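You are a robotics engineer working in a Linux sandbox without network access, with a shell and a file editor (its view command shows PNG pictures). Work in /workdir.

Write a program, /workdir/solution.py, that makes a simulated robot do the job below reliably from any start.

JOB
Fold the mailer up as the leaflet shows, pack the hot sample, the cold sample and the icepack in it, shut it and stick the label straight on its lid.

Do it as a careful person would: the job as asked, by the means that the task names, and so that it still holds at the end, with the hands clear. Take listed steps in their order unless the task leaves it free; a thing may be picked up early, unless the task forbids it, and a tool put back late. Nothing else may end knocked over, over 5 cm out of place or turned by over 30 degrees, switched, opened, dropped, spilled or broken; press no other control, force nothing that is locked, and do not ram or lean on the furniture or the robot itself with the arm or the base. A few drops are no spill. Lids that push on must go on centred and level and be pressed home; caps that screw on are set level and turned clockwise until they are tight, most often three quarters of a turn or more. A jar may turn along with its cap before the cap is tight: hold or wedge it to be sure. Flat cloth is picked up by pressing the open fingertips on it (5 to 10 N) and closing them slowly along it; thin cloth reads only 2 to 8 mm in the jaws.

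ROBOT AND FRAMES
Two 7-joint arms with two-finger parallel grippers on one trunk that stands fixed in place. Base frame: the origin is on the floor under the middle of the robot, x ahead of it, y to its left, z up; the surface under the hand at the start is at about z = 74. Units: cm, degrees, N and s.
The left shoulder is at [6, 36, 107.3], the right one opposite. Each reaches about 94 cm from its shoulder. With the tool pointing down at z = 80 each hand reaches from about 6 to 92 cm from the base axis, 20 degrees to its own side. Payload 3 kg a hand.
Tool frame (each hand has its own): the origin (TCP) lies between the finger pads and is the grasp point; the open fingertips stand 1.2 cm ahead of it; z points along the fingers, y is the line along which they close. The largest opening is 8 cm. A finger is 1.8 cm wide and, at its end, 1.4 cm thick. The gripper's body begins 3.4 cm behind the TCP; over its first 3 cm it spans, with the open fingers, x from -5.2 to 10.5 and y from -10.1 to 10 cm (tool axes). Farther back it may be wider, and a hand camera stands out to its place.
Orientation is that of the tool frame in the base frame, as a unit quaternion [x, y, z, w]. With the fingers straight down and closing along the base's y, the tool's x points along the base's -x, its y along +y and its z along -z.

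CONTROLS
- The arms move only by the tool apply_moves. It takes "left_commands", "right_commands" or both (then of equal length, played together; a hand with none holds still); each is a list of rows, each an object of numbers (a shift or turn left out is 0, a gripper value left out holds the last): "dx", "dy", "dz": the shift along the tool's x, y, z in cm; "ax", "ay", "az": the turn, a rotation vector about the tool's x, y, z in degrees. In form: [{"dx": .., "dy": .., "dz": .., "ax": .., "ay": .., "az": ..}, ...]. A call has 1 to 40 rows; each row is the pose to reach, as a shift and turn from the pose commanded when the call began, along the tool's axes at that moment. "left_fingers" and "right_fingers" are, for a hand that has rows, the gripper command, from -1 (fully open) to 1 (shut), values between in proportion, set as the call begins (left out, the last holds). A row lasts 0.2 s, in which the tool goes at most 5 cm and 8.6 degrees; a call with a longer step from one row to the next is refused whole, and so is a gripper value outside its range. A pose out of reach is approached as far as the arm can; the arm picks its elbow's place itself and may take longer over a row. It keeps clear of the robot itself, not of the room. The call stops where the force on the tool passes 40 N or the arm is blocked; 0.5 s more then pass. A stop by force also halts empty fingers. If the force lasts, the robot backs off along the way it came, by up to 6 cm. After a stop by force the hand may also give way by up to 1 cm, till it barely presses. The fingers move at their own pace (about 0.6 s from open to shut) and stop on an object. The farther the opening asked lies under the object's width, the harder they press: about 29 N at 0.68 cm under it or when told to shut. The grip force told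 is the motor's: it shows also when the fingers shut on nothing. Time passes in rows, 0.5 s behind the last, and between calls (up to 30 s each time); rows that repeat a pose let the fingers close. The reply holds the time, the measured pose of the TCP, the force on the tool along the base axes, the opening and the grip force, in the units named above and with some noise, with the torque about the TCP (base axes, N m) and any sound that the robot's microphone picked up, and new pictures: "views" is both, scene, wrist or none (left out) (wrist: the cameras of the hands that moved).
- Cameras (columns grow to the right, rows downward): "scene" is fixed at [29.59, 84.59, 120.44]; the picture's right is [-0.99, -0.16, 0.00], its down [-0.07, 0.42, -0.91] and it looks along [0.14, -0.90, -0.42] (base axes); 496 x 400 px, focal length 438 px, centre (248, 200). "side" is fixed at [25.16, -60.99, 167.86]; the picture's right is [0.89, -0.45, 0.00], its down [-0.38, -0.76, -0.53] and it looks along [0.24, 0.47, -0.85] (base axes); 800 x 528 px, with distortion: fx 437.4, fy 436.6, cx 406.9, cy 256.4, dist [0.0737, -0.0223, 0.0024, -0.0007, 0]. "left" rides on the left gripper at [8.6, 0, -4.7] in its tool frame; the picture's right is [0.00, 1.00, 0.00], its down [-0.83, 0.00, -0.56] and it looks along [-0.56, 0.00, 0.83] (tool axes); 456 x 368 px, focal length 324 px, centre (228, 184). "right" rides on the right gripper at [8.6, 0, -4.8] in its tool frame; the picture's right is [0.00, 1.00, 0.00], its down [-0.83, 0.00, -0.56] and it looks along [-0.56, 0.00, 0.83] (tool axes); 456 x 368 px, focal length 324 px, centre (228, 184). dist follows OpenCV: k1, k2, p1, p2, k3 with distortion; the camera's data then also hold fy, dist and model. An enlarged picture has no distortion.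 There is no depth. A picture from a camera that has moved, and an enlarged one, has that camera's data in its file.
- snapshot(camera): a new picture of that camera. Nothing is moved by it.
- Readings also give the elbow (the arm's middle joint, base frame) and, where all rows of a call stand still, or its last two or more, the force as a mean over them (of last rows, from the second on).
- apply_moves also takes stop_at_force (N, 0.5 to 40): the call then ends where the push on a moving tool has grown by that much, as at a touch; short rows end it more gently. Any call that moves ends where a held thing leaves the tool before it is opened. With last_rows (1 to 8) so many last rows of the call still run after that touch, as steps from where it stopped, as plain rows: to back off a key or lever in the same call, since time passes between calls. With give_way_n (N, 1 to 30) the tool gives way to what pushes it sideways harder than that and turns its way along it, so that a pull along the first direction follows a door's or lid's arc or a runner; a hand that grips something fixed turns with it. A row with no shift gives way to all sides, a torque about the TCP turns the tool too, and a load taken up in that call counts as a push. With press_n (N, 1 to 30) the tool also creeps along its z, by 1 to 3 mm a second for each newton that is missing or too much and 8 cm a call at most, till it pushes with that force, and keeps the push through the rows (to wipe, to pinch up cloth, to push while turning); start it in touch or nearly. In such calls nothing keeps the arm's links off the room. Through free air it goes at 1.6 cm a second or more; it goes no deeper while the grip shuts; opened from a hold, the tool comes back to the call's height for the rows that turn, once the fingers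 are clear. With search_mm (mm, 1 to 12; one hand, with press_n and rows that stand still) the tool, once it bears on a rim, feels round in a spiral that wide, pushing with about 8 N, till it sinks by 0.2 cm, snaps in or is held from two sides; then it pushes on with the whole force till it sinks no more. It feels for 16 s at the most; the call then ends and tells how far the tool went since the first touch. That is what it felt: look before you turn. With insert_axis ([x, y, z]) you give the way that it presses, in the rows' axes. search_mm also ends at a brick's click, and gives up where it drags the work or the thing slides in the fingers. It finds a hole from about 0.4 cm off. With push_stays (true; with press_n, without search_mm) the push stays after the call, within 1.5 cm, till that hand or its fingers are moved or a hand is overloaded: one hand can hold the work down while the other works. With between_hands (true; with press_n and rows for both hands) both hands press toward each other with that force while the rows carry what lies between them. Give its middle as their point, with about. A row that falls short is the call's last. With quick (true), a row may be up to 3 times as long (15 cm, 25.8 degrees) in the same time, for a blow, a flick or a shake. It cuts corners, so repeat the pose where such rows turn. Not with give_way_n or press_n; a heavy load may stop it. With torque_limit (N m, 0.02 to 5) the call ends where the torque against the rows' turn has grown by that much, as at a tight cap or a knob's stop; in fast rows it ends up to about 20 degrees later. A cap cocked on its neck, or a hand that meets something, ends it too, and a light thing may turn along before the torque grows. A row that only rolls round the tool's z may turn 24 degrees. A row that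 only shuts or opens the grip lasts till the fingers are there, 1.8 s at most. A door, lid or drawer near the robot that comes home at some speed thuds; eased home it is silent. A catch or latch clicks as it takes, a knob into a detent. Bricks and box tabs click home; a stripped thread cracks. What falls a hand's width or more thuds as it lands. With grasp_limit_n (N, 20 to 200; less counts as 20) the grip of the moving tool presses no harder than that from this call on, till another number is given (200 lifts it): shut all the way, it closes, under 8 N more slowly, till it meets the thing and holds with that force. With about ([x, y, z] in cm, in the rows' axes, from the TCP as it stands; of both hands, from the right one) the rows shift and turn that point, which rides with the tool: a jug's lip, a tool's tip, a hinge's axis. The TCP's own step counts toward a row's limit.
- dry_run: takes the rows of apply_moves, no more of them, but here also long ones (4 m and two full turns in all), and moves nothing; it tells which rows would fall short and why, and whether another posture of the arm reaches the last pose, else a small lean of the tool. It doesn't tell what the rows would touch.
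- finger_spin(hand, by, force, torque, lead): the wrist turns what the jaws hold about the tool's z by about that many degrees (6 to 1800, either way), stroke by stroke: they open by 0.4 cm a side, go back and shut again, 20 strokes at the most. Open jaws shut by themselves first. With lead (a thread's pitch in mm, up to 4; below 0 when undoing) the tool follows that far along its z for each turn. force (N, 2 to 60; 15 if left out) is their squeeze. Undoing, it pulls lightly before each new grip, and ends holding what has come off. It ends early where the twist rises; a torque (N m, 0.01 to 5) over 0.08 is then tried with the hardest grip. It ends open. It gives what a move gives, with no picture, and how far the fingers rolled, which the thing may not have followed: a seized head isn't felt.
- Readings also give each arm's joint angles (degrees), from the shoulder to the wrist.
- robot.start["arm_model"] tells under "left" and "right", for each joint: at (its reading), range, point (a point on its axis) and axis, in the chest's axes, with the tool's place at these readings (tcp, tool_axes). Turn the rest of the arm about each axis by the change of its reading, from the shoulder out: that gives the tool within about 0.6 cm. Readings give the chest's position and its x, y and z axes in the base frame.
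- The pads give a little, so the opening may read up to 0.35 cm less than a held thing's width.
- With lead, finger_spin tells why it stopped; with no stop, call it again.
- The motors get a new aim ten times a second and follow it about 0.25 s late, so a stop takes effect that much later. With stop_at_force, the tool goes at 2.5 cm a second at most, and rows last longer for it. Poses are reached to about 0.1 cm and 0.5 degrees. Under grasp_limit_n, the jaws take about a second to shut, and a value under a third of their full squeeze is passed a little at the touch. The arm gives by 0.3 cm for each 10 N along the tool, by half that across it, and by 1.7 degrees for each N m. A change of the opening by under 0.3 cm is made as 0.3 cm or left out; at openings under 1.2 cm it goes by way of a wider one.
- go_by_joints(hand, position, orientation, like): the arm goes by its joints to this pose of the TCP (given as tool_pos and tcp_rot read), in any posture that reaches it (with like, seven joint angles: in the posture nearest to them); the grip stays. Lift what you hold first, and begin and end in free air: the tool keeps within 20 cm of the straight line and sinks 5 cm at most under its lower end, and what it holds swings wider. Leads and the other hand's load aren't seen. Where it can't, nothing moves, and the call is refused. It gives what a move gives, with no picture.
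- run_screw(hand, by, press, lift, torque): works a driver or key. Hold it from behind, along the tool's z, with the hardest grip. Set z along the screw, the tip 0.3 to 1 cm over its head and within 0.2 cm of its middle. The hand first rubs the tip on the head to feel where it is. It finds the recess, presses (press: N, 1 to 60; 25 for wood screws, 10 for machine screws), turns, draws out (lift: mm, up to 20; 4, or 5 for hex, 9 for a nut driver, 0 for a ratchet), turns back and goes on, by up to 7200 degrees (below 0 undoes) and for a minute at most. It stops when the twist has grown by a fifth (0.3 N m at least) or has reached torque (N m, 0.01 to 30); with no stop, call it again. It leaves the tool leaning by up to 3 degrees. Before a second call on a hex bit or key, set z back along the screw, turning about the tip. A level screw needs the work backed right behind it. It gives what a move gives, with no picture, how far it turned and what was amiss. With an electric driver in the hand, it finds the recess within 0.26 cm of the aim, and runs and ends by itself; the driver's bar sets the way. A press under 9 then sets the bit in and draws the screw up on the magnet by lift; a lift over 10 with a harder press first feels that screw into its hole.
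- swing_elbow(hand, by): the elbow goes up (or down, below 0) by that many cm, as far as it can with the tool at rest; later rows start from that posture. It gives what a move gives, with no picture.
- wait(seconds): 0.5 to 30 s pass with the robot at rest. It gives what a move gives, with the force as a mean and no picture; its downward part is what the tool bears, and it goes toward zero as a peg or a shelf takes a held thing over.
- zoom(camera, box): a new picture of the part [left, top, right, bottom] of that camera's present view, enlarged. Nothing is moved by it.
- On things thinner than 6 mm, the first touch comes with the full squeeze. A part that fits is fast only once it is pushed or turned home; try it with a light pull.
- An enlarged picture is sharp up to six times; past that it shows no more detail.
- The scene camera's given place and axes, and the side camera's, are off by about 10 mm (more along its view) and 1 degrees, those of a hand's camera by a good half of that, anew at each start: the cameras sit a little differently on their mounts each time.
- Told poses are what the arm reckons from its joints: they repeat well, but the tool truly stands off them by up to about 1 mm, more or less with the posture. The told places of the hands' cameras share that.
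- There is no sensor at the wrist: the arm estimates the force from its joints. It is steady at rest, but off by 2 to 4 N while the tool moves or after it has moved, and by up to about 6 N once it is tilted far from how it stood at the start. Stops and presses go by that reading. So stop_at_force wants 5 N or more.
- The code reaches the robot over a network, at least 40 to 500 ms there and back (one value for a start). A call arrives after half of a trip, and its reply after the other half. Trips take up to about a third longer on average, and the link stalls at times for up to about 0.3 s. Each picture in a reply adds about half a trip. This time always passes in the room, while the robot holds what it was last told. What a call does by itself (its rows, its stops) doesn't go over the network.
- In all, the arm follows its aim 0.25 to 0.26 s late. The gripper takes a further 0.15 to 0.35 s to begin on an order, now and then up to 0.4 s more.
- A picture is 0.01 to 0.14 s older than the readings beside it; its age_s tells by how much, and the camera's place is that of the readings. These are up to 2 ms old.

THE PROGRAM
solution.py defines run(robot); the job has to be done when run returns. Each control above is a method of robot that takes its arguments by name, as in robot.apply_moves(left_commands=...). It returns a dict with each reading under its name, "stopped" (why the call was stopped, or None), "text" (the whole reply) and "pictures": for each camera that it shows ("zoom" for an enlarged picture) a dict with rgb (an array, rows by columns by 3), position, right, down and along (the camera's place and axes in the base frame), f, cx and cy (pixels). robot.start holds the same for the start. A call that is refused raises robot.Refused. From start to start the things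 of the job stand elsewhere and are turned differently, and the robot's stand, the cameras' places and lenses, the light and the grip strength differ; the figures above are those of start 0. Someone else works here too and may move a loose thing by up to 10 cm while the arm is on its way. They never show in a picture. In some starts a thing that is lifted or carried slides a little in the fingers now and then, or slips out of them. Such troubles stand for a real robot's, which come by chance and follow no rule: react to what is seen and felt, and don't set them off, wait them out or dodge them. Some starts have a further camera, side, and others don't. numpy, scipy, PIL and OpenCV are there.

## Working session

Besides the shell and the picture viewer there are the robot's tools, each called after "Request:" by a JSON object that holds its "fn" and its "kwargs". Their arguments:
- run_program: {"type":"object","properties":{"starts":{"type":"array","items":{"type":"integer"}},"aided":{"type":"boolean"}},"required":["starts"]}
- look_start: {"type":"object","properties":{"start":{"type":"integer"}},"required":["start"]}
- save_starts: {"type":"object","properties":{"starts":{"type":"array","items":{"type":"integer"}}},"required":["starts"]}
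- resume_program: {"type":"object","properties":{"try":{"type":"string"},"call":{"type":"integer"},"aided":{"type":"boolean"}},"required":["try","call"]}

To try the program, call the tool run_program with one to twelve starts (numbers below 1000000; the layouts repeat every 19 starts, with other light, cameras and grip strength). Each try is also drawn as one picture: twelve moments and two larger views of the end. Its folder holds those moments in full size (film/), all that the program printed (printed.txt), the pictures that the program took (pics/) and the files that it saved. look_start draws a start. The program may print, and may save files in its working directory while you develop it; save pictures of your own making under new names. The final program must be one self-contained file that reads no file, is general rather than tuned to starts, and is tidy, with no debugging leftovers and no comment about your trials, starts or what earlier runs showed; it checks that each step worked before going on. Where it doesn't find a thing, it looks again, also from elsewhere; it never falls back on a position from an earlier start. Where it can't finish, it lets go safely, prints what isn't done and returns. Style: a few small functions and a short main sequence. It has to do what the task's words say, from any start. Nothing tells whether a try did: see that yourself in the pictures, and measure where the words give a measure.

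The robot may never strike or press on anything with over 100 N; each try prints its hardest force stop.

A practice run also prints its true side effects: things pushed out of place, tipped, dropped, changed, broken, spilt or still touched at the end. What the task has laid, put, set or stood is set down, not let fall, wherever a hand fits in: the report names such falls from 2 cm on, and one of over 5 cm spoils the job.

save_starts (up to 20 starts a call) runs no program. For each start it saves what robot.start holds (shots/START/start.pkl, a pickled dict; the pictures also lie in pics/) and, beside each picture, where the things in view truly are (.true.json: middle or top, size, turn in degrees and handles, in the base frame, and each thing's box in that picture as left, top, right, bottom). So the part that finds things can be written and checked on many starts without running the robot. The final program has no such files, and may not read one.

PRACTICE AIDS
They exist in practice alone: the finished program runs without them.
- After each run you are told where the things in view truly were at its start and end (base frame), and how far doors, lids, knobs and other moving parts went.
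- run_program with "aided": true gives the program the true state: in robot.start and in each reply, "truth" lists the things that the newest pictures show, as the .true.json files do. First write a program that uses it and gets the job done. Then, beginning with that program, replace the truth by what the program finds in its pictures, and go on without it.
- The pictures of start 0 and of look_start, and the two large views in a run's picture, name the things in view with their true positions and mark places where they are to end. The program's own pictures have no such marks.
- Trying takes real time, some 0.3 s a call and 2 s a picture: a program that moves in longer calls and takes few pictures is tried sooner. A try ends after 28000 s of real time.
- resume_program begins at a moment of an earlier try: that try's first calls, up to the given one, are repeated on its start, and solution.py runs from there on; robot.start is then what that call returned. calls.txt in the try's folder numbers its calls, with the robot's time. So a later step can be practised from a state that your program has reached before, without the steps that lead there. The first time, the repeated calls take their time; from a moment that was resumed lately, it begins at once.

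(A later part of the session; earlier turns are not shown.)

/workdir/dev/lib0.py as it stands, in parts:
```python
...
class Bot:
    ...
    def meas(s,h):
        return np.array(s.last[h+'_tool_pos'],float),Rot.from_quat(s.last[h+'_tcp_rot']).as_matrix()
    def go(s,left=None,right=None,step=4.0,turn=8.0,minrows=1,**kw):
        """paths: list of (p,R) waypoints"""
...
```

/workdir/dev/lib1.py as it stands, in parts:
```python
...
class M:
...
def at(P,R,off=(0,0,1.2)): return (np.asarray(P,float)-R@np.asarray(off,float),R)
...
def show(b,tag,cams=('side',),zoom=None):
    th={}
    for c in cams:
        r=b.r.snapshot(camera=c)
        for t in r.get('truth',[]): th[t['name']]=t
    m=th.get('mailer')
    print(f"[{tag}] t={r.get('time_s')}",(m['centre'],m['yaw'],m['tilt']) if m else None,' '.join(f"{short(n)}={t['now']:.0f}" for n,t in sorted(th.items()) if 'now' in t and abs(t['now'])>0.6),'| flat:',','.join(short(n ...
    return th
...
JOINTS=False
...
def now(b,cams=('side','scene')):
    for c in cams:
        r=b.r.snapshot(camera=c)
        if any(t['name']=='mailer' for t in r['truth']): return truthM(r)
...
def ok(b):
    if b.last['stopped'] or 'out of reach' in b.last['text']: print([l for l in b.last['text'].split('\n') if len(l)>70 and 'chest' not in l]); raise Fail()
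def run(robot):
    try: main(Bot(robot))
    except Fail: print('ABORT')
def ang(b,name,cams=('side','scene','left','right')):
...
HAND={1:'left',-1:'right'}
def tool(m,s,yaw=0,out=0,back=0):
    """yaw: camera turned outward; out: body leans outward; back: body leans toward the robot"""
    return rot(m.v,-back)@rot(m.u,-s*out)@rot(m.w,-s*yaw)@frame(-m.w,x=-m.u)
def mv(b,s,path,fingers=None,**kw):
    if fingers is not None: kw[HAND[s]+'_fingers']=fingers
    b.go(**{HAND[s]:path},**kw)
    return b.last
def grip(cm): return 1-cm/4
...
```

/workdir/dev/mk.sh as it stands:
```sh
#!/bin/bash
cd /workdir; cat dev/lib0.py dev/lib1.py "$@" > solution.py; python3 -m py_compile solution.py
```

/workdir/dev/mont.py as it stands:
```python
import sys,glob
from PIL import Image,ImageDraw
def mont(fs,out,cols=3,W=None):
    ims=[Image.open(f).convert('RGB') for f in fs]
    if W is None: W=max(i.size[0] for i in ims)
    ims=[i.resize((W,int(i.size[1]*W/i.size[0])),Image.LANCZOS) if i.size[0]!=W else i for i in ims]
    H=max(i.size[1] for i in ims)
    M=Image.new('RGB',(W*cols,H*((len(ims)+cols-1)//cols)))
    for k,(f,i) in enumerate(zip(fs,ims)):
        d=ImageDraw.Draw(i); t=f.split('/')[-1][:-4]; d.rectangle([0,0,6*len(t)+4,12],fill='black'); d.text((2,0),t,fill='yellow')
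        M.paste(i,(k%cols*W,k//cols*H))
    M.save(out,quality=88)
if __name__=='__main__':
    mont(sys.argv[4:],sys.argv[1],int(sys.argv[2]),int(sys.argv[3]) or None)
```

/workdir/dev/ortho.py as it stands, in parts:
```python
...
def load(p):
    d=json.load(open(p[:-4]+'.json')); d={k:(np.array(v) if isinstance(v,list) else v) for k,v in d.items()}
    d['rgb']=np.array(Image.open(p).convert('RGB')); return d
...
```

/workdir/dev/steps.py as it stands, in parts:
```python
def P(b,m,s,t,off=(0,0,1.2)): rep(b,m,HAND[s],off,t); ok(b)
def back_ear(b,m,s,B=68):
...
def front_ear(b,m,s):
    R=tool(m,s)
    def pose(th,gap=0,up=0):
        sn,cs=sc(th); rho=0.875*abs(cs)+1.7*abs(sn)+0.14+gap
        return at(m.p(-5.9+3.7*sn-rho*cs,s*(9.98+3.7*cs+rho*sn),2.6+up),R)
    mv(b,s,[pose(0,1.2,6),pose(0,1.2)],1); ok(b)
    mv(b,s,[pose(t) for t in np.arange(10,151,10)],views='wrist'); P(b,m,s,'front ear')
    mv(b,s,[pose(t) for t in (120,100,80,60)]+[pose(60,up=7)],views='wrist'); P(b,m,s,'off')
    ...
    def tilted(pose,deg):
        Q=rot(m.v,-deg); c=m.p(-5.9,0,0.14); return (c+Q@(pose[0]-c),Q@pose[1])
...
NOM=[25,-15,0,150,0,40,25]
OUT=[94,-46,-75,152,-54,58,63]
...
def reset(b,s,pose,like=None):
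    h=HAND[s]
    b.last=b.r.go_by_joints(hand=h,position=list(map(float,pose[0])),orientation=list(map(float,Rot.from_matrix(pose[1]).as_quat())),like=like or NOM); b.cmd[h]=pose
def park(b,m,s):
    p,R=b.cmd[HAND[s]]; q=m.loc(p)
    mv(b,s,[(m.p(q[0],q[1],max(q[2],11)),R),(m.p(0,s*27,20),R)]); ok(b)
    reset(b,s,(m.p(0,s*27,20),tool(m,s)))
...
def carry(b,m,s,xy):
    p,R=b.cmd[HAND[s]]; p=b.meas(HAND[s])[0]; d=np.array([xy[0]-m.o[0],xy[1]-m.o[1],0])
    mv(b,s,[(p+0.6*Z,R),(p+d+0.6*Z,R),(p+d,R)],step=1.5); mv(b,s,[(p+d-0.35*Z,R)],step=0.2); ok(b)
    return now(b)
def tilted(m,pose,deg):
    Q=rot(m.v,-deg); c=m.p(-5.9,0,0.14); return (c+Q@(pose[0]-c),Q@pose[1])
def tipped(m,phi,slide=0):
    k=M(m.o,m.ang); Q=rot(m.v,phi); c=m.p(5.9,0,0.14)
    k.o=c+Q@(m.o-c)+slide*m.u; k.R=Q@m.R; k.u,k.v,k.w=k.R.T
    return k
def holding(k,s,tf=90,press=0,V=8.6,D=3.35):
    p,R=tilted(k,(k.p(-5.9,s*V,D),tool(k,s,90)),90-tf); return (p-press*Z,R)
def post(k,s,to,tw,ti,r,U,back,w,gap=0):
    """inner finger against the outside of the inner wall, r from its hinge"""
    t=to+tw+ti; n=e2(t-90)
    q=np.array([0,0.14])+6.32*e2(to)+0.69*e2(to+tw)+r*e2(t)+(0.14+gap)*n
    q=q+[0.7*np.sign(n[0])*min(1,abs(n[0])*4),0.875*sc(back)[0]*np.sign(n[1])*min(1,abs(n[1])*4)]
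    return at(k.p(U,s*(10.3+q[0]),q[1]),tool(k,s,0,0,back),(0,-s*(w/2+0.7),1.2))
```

```bash
cd /workdir; python3 - <<'E'
s=open('dev/steps.py').read()
s=s.replace('''def holding(k,s,tf=90,press=0,V=8.6,D=3.35):
    p,R=tilted(k,(k.p(-5.9,s*V,D),tool(k,s,90)),90-tf); return (p-press*Z,R)''','''def holding(k,s,tf=90,press=0,V=8.0,D=4.1):
    p,R=tilted(k,(k.p(-5.9,s*V,D),tool(k,s,90,25)),90-tf); return (p-press*Z,R)''')
s+='''
def take(b,k,s,tf=90):
    p,R=holding(k,s,tf)
    mv(b,s,[(p-8*R[:,2],R)],grip(2.5)); ok(b)
    mv(b,s,[(p-1.5*R[:,2],R)],step=2); mv(b,s,[(p,R)],step=0.3); ok(b)
    mv(b,s,[(p,R)]*4,1,views='wrist'); P(b,k,s,'pinch')
    p,R=b.cmd[HAND[-s]]
    mv(b,-s,[(p,R)]*3,grip(2.5)); mv(b,-s,[(p-6*R[:,2],R)])
def roll(b,m,s,SL,W=4.6,PH=84):
    both=lambda A,H,**k:b.go(**{HAND[s]:A,HAND[-s]:H},**k)
    K=lambda ph:tipped(m,ph,SL)
    k=K(PH)
    mv(b,-s,[holding(k,-s,PH,0.25)],step=0.15,turn=2,views='wrist'); P(b,k,-s,'tf')
    p,R=post(k,s,0,0,0,3,-3.8,92,W,2.0)
    mv(b,s,[(p+12*Z+3*m.v*s,R),(p+8*Z,R),(p,R)],grip(W),views='wrist'); P(b,k,s,'behind')
    for rng in ((0,25),(30,55)):
        mv(b,s,[post(k,s,t,min(t,8),min(t,8),3,-3.8,92,W) for t in np.arange(rng[0],rng[1]+1,5)],step=1,views='wrist'); P(b,k,s,f'o {rng[1]}')
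    phs=np.linspace(PH,90,4)[1:]
    both([post(K(ph),s,55,8,8,3,-3.8,92,W) for ph in phs],[holding(K(ph),-s,ph,0.25) for ph in phs],views='wrist'); k=K(90); P(b,k,s,'up')
    mv(b,s,[post(k,s,t,8,8,3,-3.8,np.interp(t,[55,90],[92,70]),W) for t in np.arange(60,91,5)],step=1,views='wrist'); P(b,k,s,'o 90')
    for tw in (20,35,50,65,78):
        f=(tw-8)/70
        mv(b,s,[post(k,s,90,tw,8+4*f,3+1.4*f,-3.8*(1-f),70-50*f,W)],step=0.7,turn=4,views='wrist' if tw>60 else None); P(b,k,s,f'tw {tw}')
    O=lambda a,z,w:at(k.p(0,s*(10.3+a),z),tool(k,s,0,0,20),(0,s*w/2,1.2))
    for z in (6.0,5.0,4.0,3.2):
        mv(b,s,[O(0.2,z,W)],step=0.4,views='wrist'); P(b,k,s,f'down {z}')
    for w in (3.7,2.9,2.1,1.3):
        mv(b,s,[O(0.2,3.2,w)]*3,grip(w),views='wrist'); P(b,k,s,f'w {w}')
    mv(b,s,[O(0.14,3.2,0.97)]*5,1,views='wrist'); P(b,k,s,'shut')
    mv(b,s,[O(0.14,3.2,0.97)]*4,grip(3),views='wrist'); P(b,k,s,'open')
    mv(b,s,[O(0.14,10,0.97)],views='wrist'); P(b,k,s,'out')
    show(b,'rolled',('side','scene'))
'''
open('dev/steps.py','w').write(s)
E
cat > dev/e53.py <<'E'
HIDE={'Rfe','Rbe'}; JOINTS=True
def main(b):
    m=now(b)
    park(b,m,-1); m=carry(b,m,1,(48,-6)); take(b,m,-1); park(b,m,1)
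    mv(b,-1,[holding(m,-1,90,0.35)],step=0.2); m=now(b)
    reset(b,1,(m.p(0,27,20),tool(m,1)),OUT)
    back_ear(b,m,1,B=65); front_ear(b,m,1); park(b,m,1)
    s=1; SL=-19
    K=lambda ph:tipped(m,ph,np.interp(ph,[10,60],[0,SL]))
    mv(b,-s,[holding(K(ph),-s,np.interp(ph,[40,84],[88,84]),-0.03) for ph in np.arange(4,85,5)],step=2,views='wrist'); P(b,K(84),-s,'tipped')
    roll(b,m,1,SL)
E
dev/mk.sh dev/steps.py dev/e53.py
```

```text
(no output)
```

Request:
{"fn": "resume_program", "kwargs": {"try": "040_start16", "call": 37, "aided": true}}

```text
start 16: the program ran to its end; ended at 151 s after 34 calls; force stops 1, the hardest at 41 N; side effects: sample box front is still touched; sample box left inner is still touched; picture: runs/064_start16/film.png
truly, at the start (base frame, cm): mailer middle [38.5, -7.3, 74.1], turned -88.0 degrees; hot sample middle [56.5, 29.9, 75.2], turned 12.0 degrees; mailer inside top [38.9, -7.3, 74.3], turned -88.0 degrees; cold sample middle [54.6, 37.1, 75.2], turned 15.0 degrees; icepack middle [52.7, 44.4, 75.2], turned 18.0 degrees; label middle [46.2, -41.2, 81.5], turned -115.0 degrees; sample box leaflet middle [80.9, -15.8, 87.3], turned -105.0 degrees; sample tray middle [54.6, 37.1, 74.4], turned 15.0 degrees; mailer tuck flap middle [65.0, -6.6, 74.1], turned to -0.0 degrees (shut 90.0, open 0.0); mailer right lid wing middle [56.8, -18.4, 74.1], turned to 0.0 degrees (shut 90.0, open 0.0); mailer lid middle [56.4, -6.8, 74.1], turned to -0.0 degrees (shut 90.0, open 0.0); mailer right back ear middle [47.8, -19.7, 74.1], turned to 0.0 degrees (shut 90.0, open 0.0); mailer left inner wall middle [38.0, 13.1, 74.1], turned to 0.0 degrees (shut 90.0, open 0.0); mailer back wall middle [47.6, -7.1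, 74.1], turned to -0.0 degrees (shut 90.0, open 0.0); mailer left wall top middle [38.1, 9.7, 74.1], turned to 0.0 degrees (shut 90.0, open 0.0); mailer left back ear middle [47.1, 5.5, 74.1], turned to 0.0 degrees (shut 90.0, open 0.0)
truly, at the end (base frame, cm): mailer middle [36.6, -7.0, 80.3], turned -101.0 degrees; hot sample middle [56.5, 29.9, 75.2], turned 12.0 degrees; mailer inside top [36.7, -7.0, 79.9], turned -101.0 degrees; cold sample middle [54.6, 37.1, 75.2], turned 15.0 degrees; icepack middle [52.7, 44.4, 75.2], turned 18.0 degrees; label middle [46.2, -41.2, 81.5], turned -115.0 degrees; mailer right front ear middle [37.9, -18.3, 83.6], turned to 71.5 degrees (shut 90.0, open 0.0); mailer left inner wall middle [48.3, 4.5, 79.8], turned to -16.3 degrees (shut 90.0, open 0.0); mailer left wall top middle [45.2, 3.1, 80.0], turned to -8.4 degrees (shut 90.0, open 0.0); mailer left front ear middle [41.8, 2.2, 83.7], turned to 88.3 degrees (shut 90.0, open 0.0); mailer front wall middle [40.1, -7.7, 86.2], turned to 86.9 degrees (shut 90.0, open 0.0); mailer left outer wall middle [41.7, 3.1, 80.2], turned to 79.6 degrees (shut 90.0, open 0.0); mailer right outer wall middle [34.1, -20.3, 80.2], turned to 0.1 degrees (shut 90.0, open 0.0); mailer right back ear middle [37.2, -18.0, 76.8], turned to 73.4 degrees (shut 90.0, open 0.0); mailer left back ear middle [41.1, 2.4, 77.1], turned to 89.2 degrees (shut 90.0, open 0.0); mailer right wall top middle [33.4, -23.7, 80.2], turned to -0.0 degrees (shut 90.0, open 0.0)
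truly, parts that move: mailer tuck flap turns from 90 (shut) to 0 (open) degrees: -0 at the start, -0 to -0 on the way, -0 at the end; mailer right lid wing turns from 90 (shut) to 0 (open) degrees: 0 at the start, 0 to 0.1 on the way, 0.1 at the end; mailer lid turns from 90 (shut) to 0 (open) degrees: -0 at the start, -0.1 to 0.4 on the way, 0.4 at the end; mailer right back ear turns from 90 (shut) to 0 (open) degrees: 0 at the start, 0 to 73.6 on the way, 73.4 at the end; mailer left inner wall turns from 90 (shut) to 0 (open) degrees: 0 at the start, -20.6 to 8.7 on the way, -16.3 at the end; mailer back wall turns from 90 (shut) to 0 (open) degrees: -0 at the start, -0 to 90.7 on the way, 90.7 at the end; mailer left wall top turns from 90 (shut) to 0 (open) degrees: 0 at the start, -12.5 to 10.9 on the way, -8.4 at the end; mailer left back ear turns from 90 (shut) to 0 (open) degrees: 0 at the start, 0 to 149.9 on the way, 89.2 at the end
inch tip [-5.92 -7.49  2.95] F [-0.7 -0.7 -0.8] Fo [-2.6  2.6 16.2] 0.26 (array([ 0.1, -0.1,  0.2]), -87.0, 0) F=89.6  [47, 20, -16, 145, 86, 27, -142]
back ear tip [4.4  5.68 2.61] F [-1.4  1.9  2.2] Fo [-1.8  1.1  7.4] 2.96 (array([ 0.1, -0. ,  0.1]), -88.0, 0) B=63.9 F=89.3 Lbe=149.9  [155, -72, -112, 112, -80, 64, 84]
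front ear tip [-2.56  7.66  2.64] F [ 1.7  1.3 -0.7] Fo [-1.6 -0.1  6.7] 0.0 (array([ 0.1, -0.1,  0.1]), -88.0, 0) B=64.4 F=89.1 Lbe=76.4 Lfe=152.3  [150, -68, -111, 125, -83, 61, 92]
off tip [-3.76 13.64  9.59] F [0.  0.5 1. ] Fo [-1.8 -0.9  7.4] 0.0 (array([ 0.1, -0. ,  0.1]), -87.0, 0) F=89.2 Lbe=76.4 Lfe=78.0  [135, -61, -100, 136, -76, 63, 88]
tipped tip [-6.31 -7.53  2.94] F [-0.8  3.4 -1.9] Fo [-1.2  0.4  0.3] 0.26 (array([-0.2, -0.1, -0.5]), -87.0, 90) B=89.9 F=77.5 Lfe=78.0  [35, 36, -22, 117, 44, 109, -86]
tf tip [-6.19 -7.54  3.01] F [-8.1  3.7 -0.7] Fo [-1.4  0.5  0.5] 0.26 (array([-0.1, -0.1, -0.5]), -87.0, 91) B=90.7 F=78.5 Lfe=78.0  [34, 37, -22, 116, 44, 109, -86]
behind tip [-3.78 23.33 -2.86] F [-2.6 -0.4  1.1] Fo [-7.2  1.1 -0.6] 4.64 (array([-0. , -0.1, -0.4]), -87.0, 91) F=78.4 Lfe=78.0  [72, -11, -44, 172, -53, 14, 84]
o 25 tip [-3.84 22.64  4.11] F [ 0.7  4.4 -0.6] Fo [-6.7  0.7 -3.1] 4.6 (array([-0.1,  0. , -0.1]), -88.0, 88) F=80.8 Lfe=78.0 Liw=8.7 Low=21.7 Lwt=10.9 Row=-1.4  [78, -4, -50, 165, -34, 14, 63]
o 55 tip [-3.78 19.05  7.81] F [-1.   2.2 -0.3] Fo [-6.   2.8 -1.7] 4.64 (array([-0.,  0.,  0.]), -88.0, 88) F=81.5 Lbe=85.5 Lfe=81.4 Liw=5.2 Low=55.6 Lwt=6.2 Row=-2.0  [82, 4, -47, 157, -9, 14, 47]
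up tip [-3.85 19.12  7.8 ] F [-2.6  1.3 -1.1] Fo [-8.5  1.9 -5.6] 4.62 (array([-0.2, -0. , -0.1]), -88.0, 93) F=88.0 Lbe=88.5 Lfe=85.9 Liw=4.0 Low=56.1 Lwt=5.2  [80, 8, -44, 152, 11, 21, 28]
o 90 tip [-4.01 14.12 11.38] F [-6.2 27.7  5.2] Fo [ -9.3 -18.7  -9.2] 4.24 (array([-0.2, -0.2,  1.3]), -97.0, 93) F=88.9 Lbe=89.3 Lfe=89.0 Liw=-20.6 Low=83.1 Lwt=-12.5  [66, 22, -34, 127, 30, 55, 14]
STOPPED stopped in row 3 (left hand): the force on the tool passed its limit at 41 N (the readings are from after the stop); the commanded pose is now the measured one
tw 20 tip [-4.13 13.66 11.86] F [-2.8  6.7  0.9] Fo [-2.7 -5.3 -4.5] 4.56 (array([-0.4, -0.4,  1.7]), -101.0, 94) F=86.9 Lbe=89.2 Lfe=88.3 Liw=-16.3 Low=79.6 Lwt=-8.4  [62, 26, -34, 121, 33, 64, 12]
['stopped in row 3 (left hand): the force on the tool passed its limit at 41 N (the readings are from after the stop); the commanded pose is now the measured one']
ABORT
```

```bash
cd /workdir; tail -36 runs/064_start16/calls.txt | tr '\n' ';'; python3 - <<'E'
s=open('dev/steps.py').read()
s=s.replace("W=4.6,PH=84):","W=4.6,PH=87):")
s=s.replace("holding(k,-s,PH,0.25)],step=0.15,turn=2","holding(k,-s,84,0.25)],step=0.15,turn=2")
s=s.replace('''    phs=np.linspace(PH,90,4)[1:]
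    both([post(K(ph),s,55,8,8,3,-3.8,92,W) for ph in phs],[holding(K(ph),-s,ph,0.25) for ph in phs],views='wrist'); k=K(90); P(b,k,s,'up')
''','''    mv(b,-s,[holding(k,-s,91,0.45)],turn=2,views='wrist'); P(b,k,-s,'up')
''')
s+='''
def tip(b,m,s,SL,PH=87):
    K=lambda ph,d=0:tipped(m,ph,np.interp(ph,[10,70],[0,SL+2])+d)
    mv(b,s,[holding(K(ph),s,91,0.12) for ph in np.linspace(5,PH,17)],step=2,views='wrist'); P(b,K(PH),s,'tipped')
    mv(b,s,[holding(K(PH),s,92,0.2),holding(K(PH,-2),s,92,0.2)],step=0.5,views='wrist'); P(b,K(PH,-2),s,'dragged')
'''
open('dev/steps.py','w').write(s)
E
cat > dev/e54.py <<'E'
HIDE={'Rfe','Rbe'}; JOINTS=False
def main(b):
    m=M((48.0,-5.9),2.5); b.cmd['right']=holding(m,-1,90,0.35); print(b.meas('right')[0]-b.cmd['right'][0])
    p,R=b.meas('right'); q=holding(m,-1)[0]; m=M(m.o[:2]+(p-q)[:2],2.5); b.cmd['right']=(p-0.24*Z,R)
    tip(b,m,-1,-19); roll(b,m,1,-19)
E
dev/mk.sh dev/steps.py dev/e54.py
```

```text
36 75.7 s apply_moves;37 77.6 s apply_moves;38 77.8 s snapshot;39 79.2 s apply_moves;40 81.1 s go_by_joints;41 84.2 s apply_moves;42 85.3 s apply_moves;43 85.5 s snapshot;44 88.7 s apply_moves;45 90.1 s apply_moves;46 91.8 s apply_moves;47 93.7 s apply_moves;48 96.3 s apply_moves;49 97.3 s apply_moves;50 99.4 s apply_moves;51 102.4 s go_by_joints;52 103.5 s apply_moves;53 103.6 s snapshot;54 106.7 s go_by_joints;55 110.2 s apply_moves;56 111.7 s apply_moves;57 117.1 s apply_moves;58 119.3 s apply_moves;59 121.2 s apply_moves;60 124.9 s apply_moves;61 127.0 s apply_moves;62 128.9 s apply_moves;63 132.0 s go_by_joints;64 136.1 s apply_moves;65 137.2 s apply_moves;66 140.5 s apply_moves;67 143.3 s apply_moves;68 145.2 s apply_moves;69 146.6 s apply_moves;70 149.4 s apply_moves;71 151.0 s apply_moves;
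```

```bash
cd /workdir; python3 - <<'E'
s=open('dev/lib1.py').read()
s=s.replace('''def run(robot):
    try: main(Bot(robot))
    except Fail: print('ABORT')''','''import pickle,glob,copy
def run(robot):
    b=Bot(robot); b.S={}; log=[]
    if robot.start['time_s']>0:
        best=None
        for f in sorted(glob.glob('/workdir/runs/*/state.pkl')):
            for t,me,cmd,S in pickle.load(open(f,'rb')):
                if t<=robot.start['time_s']+0.01 and robot.start['time_s']-t<5 and all(np.linalg.norm(me[h]-b.meas(h)[0])<0.12 for h in me): best=(f,cmd,S)
        if best: b.cmd=dict(best[1]); b.S=best[2]
        print('resumed',best and best[0])
    go=b.go
    def logged(**k):
        r=go(**k); note(); return r
    def note(): log.append((b.last['time_s'],{h:b.meas(h)[0] for h in b.cmd},dict(b.cmd),copy.deepcopy(b.S)))
    b.go=logged; b.note=note
    try: main(b)
    except Fail: print('ABORT')
    finally: pickle.dump(log,open('state.pkl','wb'))''')
open('dev/lib1.py','w').write(s)
s=open('dev/steps.py').read()
s=s.replace("like=like or NOM); b.cmd[h]=pose","like=like or NOM); b.cmd[h]=pose; b.note()")
open('dev/steps.py','w').write(s)
E
cat > dev/e54.py <<'E'
HIDE={'Rfe','Rbe'}; JOINTS=False
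def main(b):
    p,R=b.meas('right'); m=M((48,-6),2.5); q=holding(m,-1)[0]; m=M(m.o[:2]+(p-q)[:2],2.5); b.cmd['right']=(p-0.24*Z,R); b.S['m']=(m.o,m.ang); print(m.o,len(glob.glob('/workdir/runs/*')))
    tip(b,m,-1,-19); roll(b,m,1,-19)
E
dev/mk.sh dev/steps.py dev/e54.py
```

```text
(no output)
```

Request:
{"fn": "resume_program", "kwargs": {"try": "064_start16", "call": 63, "aided": true}}

```text
start 16: the program ran to its end; ended at 174 s after 26 calls; force stops 0; side effects: sample box front is still touched; sample box right front ear is still touched; picture: runs/065_start16/film.png
truly, at the start (base frame, cm): mailer middle [38.5, -7.3, 74.1], turned -88.0 degrees; hot sample middle [56.5, 29.9, 75.2], turned 12.0 degrees; mailer inside top [38.9, -7.3, 74.3], turned -88.0 degrees; cold sample middle [54.6, 37.1, 75.2], turned 15.0 degrees; icepack middle [52.7, 44.4, 75.2], turned 18.0 degrees; label middle [46.2, -41.2, 81.5], turned -115.0 degrees; sample box leaflet middle [80.9, -15.8, 87.3], turned -105.0 degrees; sample tray middle [54.6, 37.1, 74.4], turned 15.0 degrees; mailer tuck flap middle [65.0, -6.6, 74.1], turned to -0.0 degrees (shut 90.0, open 0.0); mailer right lid wing middle [56.8, -18.4, 74.1], turned to 0.0 degrees (shut 90.0, open 0.0); mailer lid middle [56.4, -6.8, 74.1], turned to -0.0 degrees (shut 90.0, open 0.0); mailer right back ear middle [47.8, -19.7, 74.1], turned to 0.0 degrees (shut 90.0, open 0.0); mailer left inner wall middle [38.0, 13.1, 74.1], turned to 0.0 degrees (shut 90.0, open 0.0); mailer back wall middle [47.6, -7.1, 74.1], turned to -0.0 degrees (shut 90.0, open 0.0); mailer left wall top middle [38.1, 9.7, 74.1], turned to 0.0 degrees (shut 90.0, open 0.0); mailer left back ear middle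 [47.1, 5.5, 74.1], turned to 0.0 degrees (shut 90.0, open 0.0)
truly, at the end (base frame, cm): mailer middle [33.0, -7.5, 80.1], turned -78.0 degrees; hot sample middle [56.5, 29.9, 75.2], turned 12.0 degrees; mailer inside top [33.2, -7.4, 79.7], turned -78.0 degrees; cold sample middle [54.6, 37.1, 75.2], turned 15.0 degrees; icepack middle [52.7, 44.4, 75.2], turned 18.0 degrees; mailer right front ear middle [38.5, -18.0, 83.7], turned to 56.3 degrees (shut 90.0, open 0.0); mailer left inner wall middle [39.6, 1.7, 80.0], turned to 14.0 degrees (shut 90.0, open 0.0); mailer left lid wing middle [42.3, 6.4, 74.2], turned to 0.2 degrees (shut 90.0, open 0.0); mailer front wall middle [36.2, -6.8, 86.0], turned to 89.5 degrees (shut 90.0, open 0.0); mailer left wall top middle [37.2, 4.1, 80.0], turned to 47.7 degrees (shut 90.0, open 0.0); mailer right outer wall middle [35.9, -20.7, 80.0], turned to -1.2 degrees (shut 90.0, open 0.0); mailer right back ear middle [38.2, -17.3, 76.7], turned to 73.4 degrees (shut 90.0, open 0.0); mailer lid middle [44.7, -4.9, 74.2], turned to -0.0 degrees (shut 90.0, open 0.0); mailer left outer wall middle [33.9, 3.5, 80.1], turned to 86.8 degrees (shut 90.0, open 0.0); mailer left front ear middle [33.9, 3.0, 83.4], turned to 89.3 degrees (shut 90.0, open 0.0); mailer tuck flap middle [53.1, -3.0, 74.2], turned to 0.0 degrees (shut 90.0, open 0.0)
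truly, parts that move: mailer tuck flap turns from 90 (shut) to 0 (open) degrees: -0 at the start, -0 to -0 on the way, 0 at the end; mailer right lid wing turns from 90 (shut) to 0 (open) degrees: 0 at the start, 0 to 0.1 on the way, 0.1 at the end; mailer lid turns from 90 (shut) to 0 (open) degrees: -0 at the start, -0.1 to -0 on the way, -0 at the end; mailer right back ear turns from 90 (shut) to 0 (open) degrees: 0 at the start, 0 to 73.6 on the way, 73.4 at the end; mailer left inner wall turns from 90 (shut) to 0 (open) degrees: 0 at the start, 0 to 34 on the way, 14 at the end; mailer back wall turns from 90 (shut) to 0 (open) degrees: -0 at the start, -0 to 88.4 on the way, 86.2 at the end; mailer left wall top turns from 90 (shut) to 0 (open) degrees: 0 at the start, 0 to 84.8 on the way, 47.7 at the end; mailer left back ear turns from 90 (shut) to 0 (open) degrees: 0 at the start, 0 to 149.9 on the way, 89.4 at the end
ip [-1.62 10.17  9.57] F [-1.1 -0.3  0.7] Fo [-9.4  2.3 -1.4] 4.62 (array([ 0. , -0. ,  0.3]), -88.0, 87) F=92.3 Lbe=90.0 Lfe=90.0 Liw=10.8 Low=90.4 Lwt=50.0  
tw 65 tip [-0.83  9.31  8.37] F [-1.9  3.5  1.1] Fo [-10.    1.4  -0.3] 4.62 (array([ 0. , -0. ,  0.3]), -88.0, 87) F=92.3 Lbe=90.0 Lfe=90.0 Liw=12.2 Low=90.4 Lwt=64.8  
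tw 78 tip [-0.07  8.19  7.2 ] F [-2.6  1.7  2.9] Fo [-9.7  1.4 -0.5] 4.64 (array([ 0. , -0. ,  0.3]), -88.0, 87) F=92.3 Lbe=89.5 Lfe=90.0 Liw=20.4 Low=89.7 Lwt=70.5  
down 6.0 tip [-0.05  8.33  6.21] F [1.5 3.4 4. ] Fo [-9.7  3.  -4.3] 4.6 (array([ 0. , -0.1, -0.3]), -85.0, 88) F=92.3 Lbe=89.5 Lfe=90.0 Liw=21.9 Low=89.7 Lwt=70.9  
down 5.0 tip [-0.02  8.35  5.23] F [3.6 2.5 6.2] Fo [-8.6  2.3 -6.2] 4.58 (array([-0. , -0.4, -1. ]), -82.0, 88) F=92.3 Lbe=89.5 Lfe=89.6 Liw=22.1 Low=89.7 Lwt=70.8 Row=-1.7  
down 4.0 tip [0.03 8.36 4.28] F [1.6 4.8 6.3] Fo [-7.7  1.  -7. ] 4.56 (array([-0.1, -0.7, -1.5]), -78.0, 89) F=92.2 Lbe=89.5 Lfe=89.6 Liw=22.7 Low=89.7 Lwt=70.5 Row=-2.7  
down 3.2 tip [-0.07  8.2   3.38] F [1.8 2.5 4.5] Fo [-8.7  1.5 -5.5] 4.64 (array([-0.1, -0.7, -1.5]), -78.0, 90) F=91.4 Lbe=89.5 Lfe=89.5 Liw=34.0 Low=89.5 Lwt=71.9  
w 3.7 tip [-0.06  8.6   3.25] F [3.1 0.4 2.7] Fo [-9.7  2.6 -3.6] 3.78 (array([-0.1, -0.7, -1.5]), -78.0, 90) F=90.0 Lbe=89.6 Lfe=89.6 Liw=27.6 Low=89.9 Lwt=78.9 Row=-1.5  
w 2.9 tip [-0.04  9.01  3.25] F [2.4 0.5 1.8] Fo [-9.8  2.8 -3.5] 2.92 (array([-0.1, -0.7, -1.5]), -78.0, 90) F=89.9 Lbe=89.7 Lfe=89.7 Liw=25.7 Low=90.1 Lwt=82.0 Row=-1.5  
w 2.1 tip [-0.05  9.37  3.32] F [ 1.4 -0.2  3.9] Fo [-10.    2.2  -3.7] 2.2 (array([-0.1, -0.7, -1.5]), -78.0, 90) F=89.8 Lbe=89.6 Lfe=89.6 Liw=24.1 Low=89.9 Lwt=83.5 Row=-1.6  
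w 1.3 tip [-0.03  9.78  3.28] F [ 1.1 -1.9  2.9] Fo [-9.9  2.2 -4.1] 1.32 (array([-0.2, -0.8, -1.7]), -77.0, 90) F=89.7 Lbe=89.2 Lfe=89.1 Liw=22.1 Low=84.2 Lwt=83.4 Row=-1.8  
shut tip [-0.04  9.89  3.3 ] F [3.8 0.2 2.8] Fo [-9.7  2.1 -3.6] 0.0 (array([-0.2, -0.8, -1.6]), -77.0, 90) F=89.7 Lbe=88.8 Lfe=88.6 Liw=24.0 Low=76.3 Lwt=84.8 Row=-1.7  
open tip [-0.05  9.87  3.26] F [3.8 0.4 2.7] Fo [-9.6  2.1 -3.8] 2.98 (array([-0.2, -0.8, -1.7]), -77.0, 91) F=89.7 Lbe=89.4 Lfe=89.4 Liw=22.3 Low=87.9 Lwt=83.0 Row=-1.7  
out tip [-0.03  9.89  9.95] F [ 0.3  0.5 -0.4] Fo [-9.  -0.  -3.3] 3.0 (array([-0.2, -0.8, -1.6]), -78.0, 91) F=89.6 Liw=14.0 Low=86.9 Lwt=47.7  
[rolled] t=None ([33.0, -7.5, 80.1], -78.0, 91) F=90 Lbe=89 Lfe=89 Liw=14 Low=87 Lwt=48 Rbe=73 Rfe=56 Row=-1 | flat: Lwing,lid,tuck
```

```bash
cd /workdir; head -12 runs/065_start16/printed.txt | cut -c1-220; ls runs/065_start16; tail -27 runs/065_start16/calls.txt | tr '\n' ';'; python3 dev/mont.py /tmp/a.jpg 4 456 $(ls runs/065_start16/pics/*left.png | tail -14 | head -12)
```

```text
resumed None
[48.14 -6.01 74.  ] 64
tipped tip [-5.84 -7.52  2.95] F [-3.   2.9 -1.8] Fo [-0.7  0.8  0.5] 0.28 (array([ 0. , -0.1, -0. ]), -88.0, 88) B=88.4 F=89.9 Lfe=78.0  
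dragged tip [-5.79 -7.49  3.04] F [-5.2  4.   0.8] Fo [-0.6  1.3  0.5] 0.28 (array([ 0. , -0. ,  0.4]), -88.0, 87) B=86.7 F=92.4 Lfe=78.0  
tf tip [-6.12 -7.51  2.94] F [-4.7  1.7 -2.2] Fo [-1.5  1.7  0.4] 0.26 (array([ 0. , -0. ,  0.3]), -88.0, 86) B=86.2 F=86.0 Lfe=77.9  
behind tip [-3.84 23.27 -2.95] F [-0.4  0.5 -1.6] Fo [-4.6  4.  -2.2] 4.64 (array([0. , 0.1, 0.3]), -88.0, 86) F=85.6 Lfe=77.9  
o 25 tip [-3.82 22.64  4.15] F [-2.5  2.2 -0.5] Fo [-3.3  2.6 -1.3] 4.62 (array([0. , 0.1, 0.3]), -88.0, 86) F=85.5 Lfe=77.9 Liw=4.0 Low=25.4 Lwt=5.3  
o 55 tip [-3.81 19.03  7.83] F [-1.7  2.8 -0.8] Fo [-5.   2.8 -0.6] 4.62 (array([ 0. , -0. ,  0.3]), -88.0, 86) F=85.5 Lbe=84.7 Lfe=84.0 Liw=5.9 Low=55.3 Lwt=7.0  
up tip [-5.77 -7.46  3.08] F [-11.6   2.   -1.3] Fo [-0.7  3.  -0. ] 0.26 (array([ 0. , -0. ,  0.4]), -88.0, 87) F=92.3 Lbe=85.1 Lfe=88.5 Liw=5.1 Low=55.9 Lwt=6.0  
o 90 tip [-3.76 13.2  10.86] F [-0.3  2.  -0.9] Fo [-10.1   2.1  -1.1] 4.62 (array([ 0. , -0. ,  0.4]), -88.0, 87) F=92.3 Lfe=90.0 Liw=6.7 Low=90.4 Lwt=8.9  
tw 20 tip [-3.29 12.3  10.85] F [-4.3  3.   1.4] Fo [-8.2  1.4 -0.7] 4.6 (array([ 0. , -0. ,  0.4]), -88.0, 87) F=92.3 Lbe=90.0 Lfe=90.0 Liw=12.1 Low=90.4 Lwt=17.1  
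tw 35 tip [-2.48 11.19 10.41] F [-2.3  2.8  1.6] Fo [-8.9  1.2 -1.1] 4.6 (array([ 0. , -0. ,  0.4]), -88.0, 87) F=92.3 Lbe=90.0 Lfe=90.0 Liw=12.3 Low=90.4 Lwt=33.2  
calls.txt
film
film.png
pics
printed.txt
solution.py
state.pkl
63 132.0 s go_by_joints;64 136.1 s apply_moves;65 138.1 s apply_moves;66 139.7 s apply_moves;67 142.4 s apply_moves;68 144.9 s apply_moves;69 146.9 s apply_moves;70 148.4 s apply_moves;71 151.2 s apply_moves;72 152.6 s apply_moves;73 153.8 s apply_moves;74 155.1 s apply_moves;75 156.4 s apply_moves;76 157.7 s apply_moves;77 159.1 s apply_moves;78 160.5 s apply_moves;79 161.8 s apply_moves;80 163.2 s apply_moves;81 164.5 s apply_moves;82 165.9 s apply_moves;83 167.2 s apply_moves;84 168.6 s apply_moves;85 170.3 s apply_moves;86 172.3 s apply_moves;87 173.5 s apply_moves;88 173.7 s snapshot;89 174.0 s snapshot;
```

View /tmp/a.jpg

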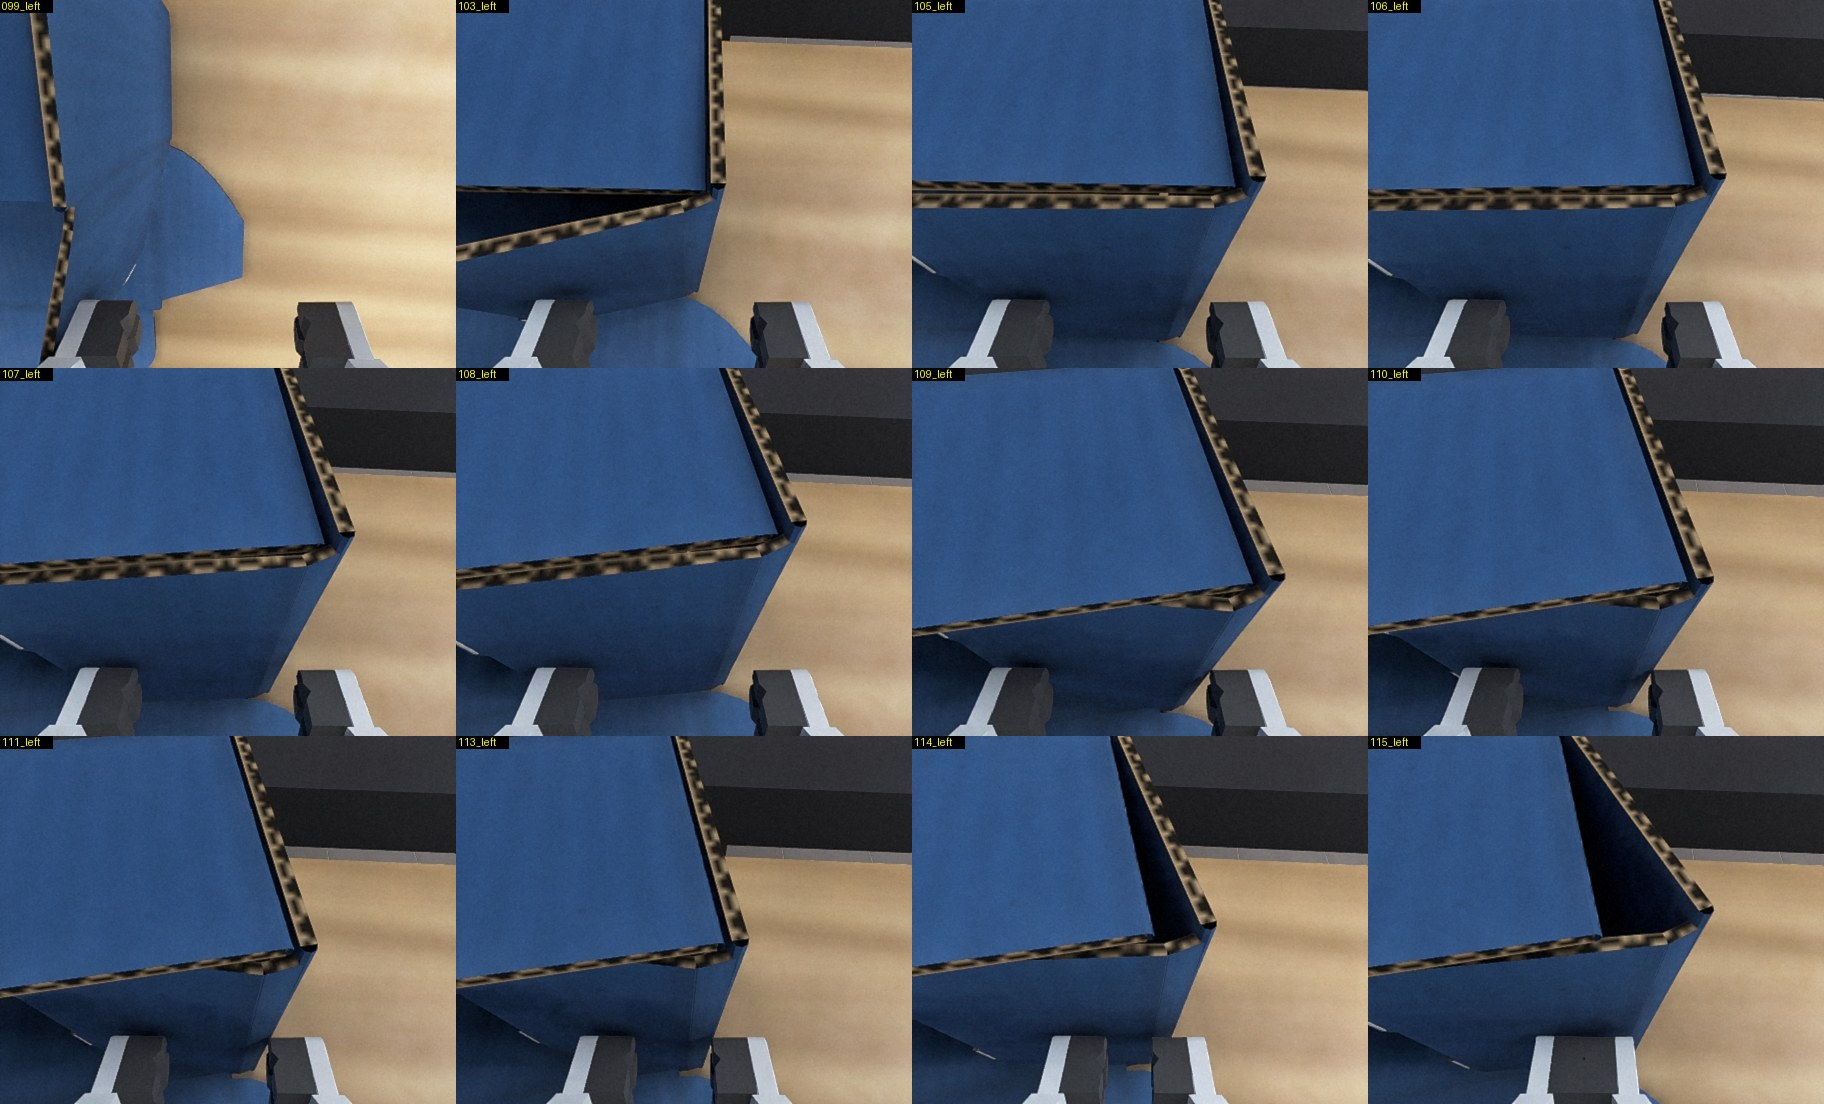

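```bash
cd /workdir; python3 - <<'E'
s=open('dev/steps.py').read()
a=s.index("def roll(b,m,s,SL"); e=s.index("def tip(b,m,s")
s=s[:a]+'''def roll(b,m,s,SL,W=4.6,PH=87,start=0):
    k=tipped(m,PH,SL); k.o=k.o+0.25*k.w
    if start==0:
        mv(b,-s,[holding(tipped(m,PH,SL),-s,84,0.25)],step=0.15,turn=2,views='wrist'); P(b,k,-s,'tf')
        p,R=post(k,s,0,0,0,3,-3.8,92,W,2.0)
        mv(b,s,[(p+12*Z+3*m.v*s,R),(p+8*Z,R),(p,R)],grip(W)); ok(b)
        mv(b,s,[post(k,s,t,min(t,8),min(t,8),3,-3.8,92,W) for t in np.arange(0,56,5)],step=1,views='wrist'); P(b,k,s,f'o 55')
    mv(b,-s,[holding(tipped(m,PH,SL),-s,85,0.5)],turn=2,views='wrist'); P(b,k,-s,'up')
    mv(b,s,[post(k,s,t,8,8,3,-3.8,np.interp(t,[55,90],[92,70]),W) for t in np.arange(60,91,5)],step=1,views='wrist'); P(b,k,s,'o 90')
    mv(b,s,[post(k,s,90,8+70*f,8+4*f,3+1.4*f,-3.8*(1-f),70-50*f,W) for f in np.linspace(0,1,8)[1:]],step=0.7,turn=4,views='wrist'); P(b,k,s,'flat')
    O=lambda a,z,w:at(k.p(0,s*(10.3+a),z),tool(k,s,0,0,20),(0,s*w/2,1.2))
    mv(b,s,[O(0.25,7.1,6.1)]*3,grip(6.1),views='wrist'); P(b,k,s,'wide')
    for w,z in ((6.1,6.0),(5.8,4.9),(5.3,3.9),(4.7,3.3),(3.9,3.2),(3.0,3.2),(2.1,3.2),(1.4,3.2)):
        mv(b,s,[O(0.25,z,w)],grip(w),minrows=3,views='wrist'); P(b,k,s,f'w {w}')
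    mv(b,s,[O(0.14,3.2,0.97)]*5,1,views='wrist'); P(b,k,s,'shut')
    mv(b,s,[O(0.14,3.2,0.97)]*4,grip(3),views='wrist'); P(b,k,s,'open')
    mv(b,s,[O(0.14,10,0.97)],views='wrist'); P(b,k,s,'out')
    show(b,'rolled',('side','scene'))
'''+s[e:]
open('dev/steps.py','w').write(s)
E
cat > dev/e54.py <<'E'
HIDE={'Rfe','Rbe','Lfe','Lbe'}; JOINTS=False
def main(b):
    m=M(*b.S['m'])
    roll(b,m,1,-19,start=1)
E
dev/mk.sh dev/steps.py dev/e54.py
```

```text
(no output)
```

Request:
{"fn": "resume_program", "kwargs": {"try": "065_start16", "call": 69, "aided": true}}

```text
start 16: the program ran to its end; ended at 166 s after 11 calls; force stops 0; side effects: sample box front is still touched; sample box left side is still touched; sample box left inner is still touched; picture: runs/066_start16/film.png
truly, at the start (base frame, cm): mailer middle [38.5, -7.3, 74.1], turned -88.0 degrees; hot sample middle [56.5, 29.9, 75.2], turned 12.0 degrees; mailer inside top [38.9, -7.3, 74.3], turned -88.0 degrees; cold sample middle [54.6, 37.1, 75.2], turned 15.0 degrees; icepack middle [52.7, 44.4, 75.2], turned 18.0 degrees; label middle [46.2, -41.2, 81.5], turned -115.0 degrees; sample box leaflet middle [80.9, -15.8, 87.3], turned -105.0 degrees; sample tray middle [54.6, 37.1, 74.4], turned 15.0 degrees; mailer tuck flap middle [65.0, -6.6, 74.1], turned to -0.0 degrees (shut 90.0, open 0.0); mailer right lid wing middle [56.8, -18.4, 74.1], turned to 0.0 degrees (shut 90.0, open 0.0); mailer lid middle [56.4, -6.8, 74.1], turned to -0.0 degrees (shut 90.0, open 0.0); mailer right back ear middle [47.8, -19.7, 74.1], turned to 0.0 degrees (shut 90.0, open 0.0); mailer left inner wall middle [38.0, 13.1, 74.1], turned to 0.0 degrees (shut 90.0, open 0.0);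 mailer back wall middle [47.6, -7.1, 74.1], turned to -0.0 degrees (shut 90.0, open 0.0); mailer left wall top middle [38.1, 9.7, 74.1], turned to 0.0 degrees (shut 90.0, open 0.0); mailer left back ear middle [47.1, 5.5, 74.1], turned to 0.0 degrees (shut 90.0, open 0.0)
truly, at the end (base frame, cm): mailer middle [34.6, -6.7, 80.0], turned -87.0 degrees; hot sample middle [56.5, 29.9, 75.2], turned 12.0 degrees; mailer inside top [34.8, -6.7, 79.6], turned -87.0 degrees; cold sample middle [54.6, 37.1, 75.2], turned 15.0 degrees; icepack middle [52.7, 44.4, 75.2], turned 18.0 degrees; label middle [46.2, -41.2, 81.5], turned -115.0 degrees; mailer left wall top middle [40.3, 3.6, 80.4], turned to 99.0 degrees (shut 90.0, open 0.0); mailer left inner wall middle [37.4, 1.9, 80.2], turned to 59.4 degrees (shut 90.0, open 0.0); mailer left outer wall middle [37.2, 3.8, 80.2], turned to 90.3 degrees (shut 90.0, open 0.0); mailer left front ear middle [37.0, 3.4, 83.6], turned to 89.8 degrees (shut 90.0, open 0.0); mailer right front ear middle [38.2, -17.4, 83.8], turned to 71.4 degrees (shut 90.0, open 0.0); mailer left back ear middle [37.4, 3.4, 76.8], turned to 89.8 degrees (shut 90.0, open 0.0); mailer front wall middle [37.4, -6.6, 86.3], turned to 87.0 degrees (shut 90.0, open 0.0); mailer right outer wall middle [35.4, -20.2, 80.0], turned to -0.2 degrees (shut 90.0, open 0.0); mailer right back ear middle [38.6, -17.3, 76.7], turned to 73.4 degrees (shut 90.0, open 0.0); mailer left lid wing middle [46.4, 5.5, 74.2], turned to 0.2 degrees (shut 90.0, open 0.0)
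truly, parts that move: mailer tuck flap turns from 90 (shut) to 0 (open) degrees: -0 at the start, -0 to -0 on the way, -0 at the end; mailer right lid wing turns from 90 (shut) to 0 (open) degrees: 0 at the start, 0 to 0.1 on the way, 0.1 at the end; mailer lid turns from 90 (shut) to 0 (open) degrees: -0 at the start, -0.1 to -0 on the way, -0 at the end; mailer right back ear turns from 90 (shut) to 0 (open) degrees: 0 at the start, 0 to 73.5 on the way, 73.4 at the end; mailer left inner wall turns from 90 (shut) to 0 (open) degrees: 0 at the start, 0 to 59.4 on the way, 59.4 at the end; mailer back wall turns from 90 (shut) to 0 (open) degrees: -0 at the start, -0 to 88.4 on the way, 86.2 at the end; mailer left wall top turns from 90 (shut) to 0 (open) degrees: 0 at the start, 0 to 99.4 on the way, 99 at the end; mailer left back ear turns from 90 (shut) to 0 (open) degrees: 0 at the start, 0 to 90 on the way, 89.8 at the end
resumed /workdir/runs/065_start16/state.pkl
up tip [-6.01 -7.47  2.75] F [-11.5   3.   -1.3] Fo [-1.5  2.7 -1.1] 0.28 (array([ 0., -0.,  0.]), -88.0, 86) F=87.3 Liw=5.3 Low=55.7 Lwt=6.3  
o 90 tip [-3.8  13.23 10.9 ] F [ 0.1  1.5 -0.2] Fo [-10.9   1.8  -1.7] 4.62 (array([ 0. , -0. ,  0.1]), -88.0, 87) F=87.6 Liw=5.8 Low=90.4 Lwt=7.5  
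flat tip [-0.08  8.16  7.05] F [-0.5  1.   2. ] Fo [-10.6   0.5  -2.2] 4.64 (array([ 0., -0.,  0.]), -88.0, 86) F=87.8 Liw=9.6 Low=90.3 Lwt=78.9  
wide tip [-0.04  7.44  7.17] F [-0.7  2.2  1.1] Fo [-10.3   1.2  -2.2] 6.04 (array([ 0., -0.,  0.]), -88.0, 86) F=87.8 Liw=9.1 Low=90.3 Lwt=78.4  
w 6.1 tip [-0.05  7.42  6.07] F [-0.2  2.7  2.5] Fo [-10.6   1.4  -2.7] 6.04 (array([ 0., -0.,  0.]), -88.0, 86) F=87.9 Liw=8.9 Low=90.4 Lwt=88.5  
w 5.8 tip [-0.03  7.6   4.92] F [0.7 0.9 1.8] Fo [-9.7  0.5 -3.9] 5.76 (array([ 0. , -0. , -0.1]), -87.0, 86) F=88.0 Liw=9.4 Low=90.3 Lwt=98.6  
w 5.3 tip [-0.1   7.83  4.07] F [0.7 2.6 3.7] Fo [-10.9   1.2  -4.3] 5.28 (array([ 0. ,  0. , -0.3]), -87.0, 86) F=88.0 Liw=16.8 Low=90.4 Lwt=99.4  
w 4.7 tip [-0.1   8.16  3.39] F [2.3 1.1 3. ] Fo [-10.8   2.   -4.8] 4.68 (array([ 0. , -0.1, -0.4]), -86.0, 86) F=88.0 Liw=26.6 Low=90.4 Lwt=99.4  
w 3.9 tip [-0.09  8.44  3.33] F [ 0.1 -0.7  2.4] Fo [-10.8   0.7  -5.1] 3.92 (array([ 0. , -0.1, -0.3]), -86.0, 87) F=88.0 Liw=33.5 Low=90.4 Lwt=99.4  
w 3.0 tip [-0.04  8.87  3.21] F [-0.4 -1.9  1.6] Fo [-11.3   0.3  -4.6] 3.04 (array([ 0. , -0.1, -0.3]), -87.0, 87) F=87.9 Liw=44.9 Low=90.3 Lwt=99.3  
STOPPED stopped in row 3 (left hand): the held thing left the tool; the commanded pose is now the measured one
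w 2.1 tip [-0.05  9.31  3.23] F [-0.1 -0.9 -0. ] Fo [-1.5  3.3 -3.2] 2.12 (array([ 0. , -0.1, -0.3]), -87.0, 87) F=87.1 Liw=59.4 Low=90.3 Lwt=99.0  
['stopped in row 3 (left hand): the held thing left the tool; the commanded pose is now the measured one']
ABORT
```

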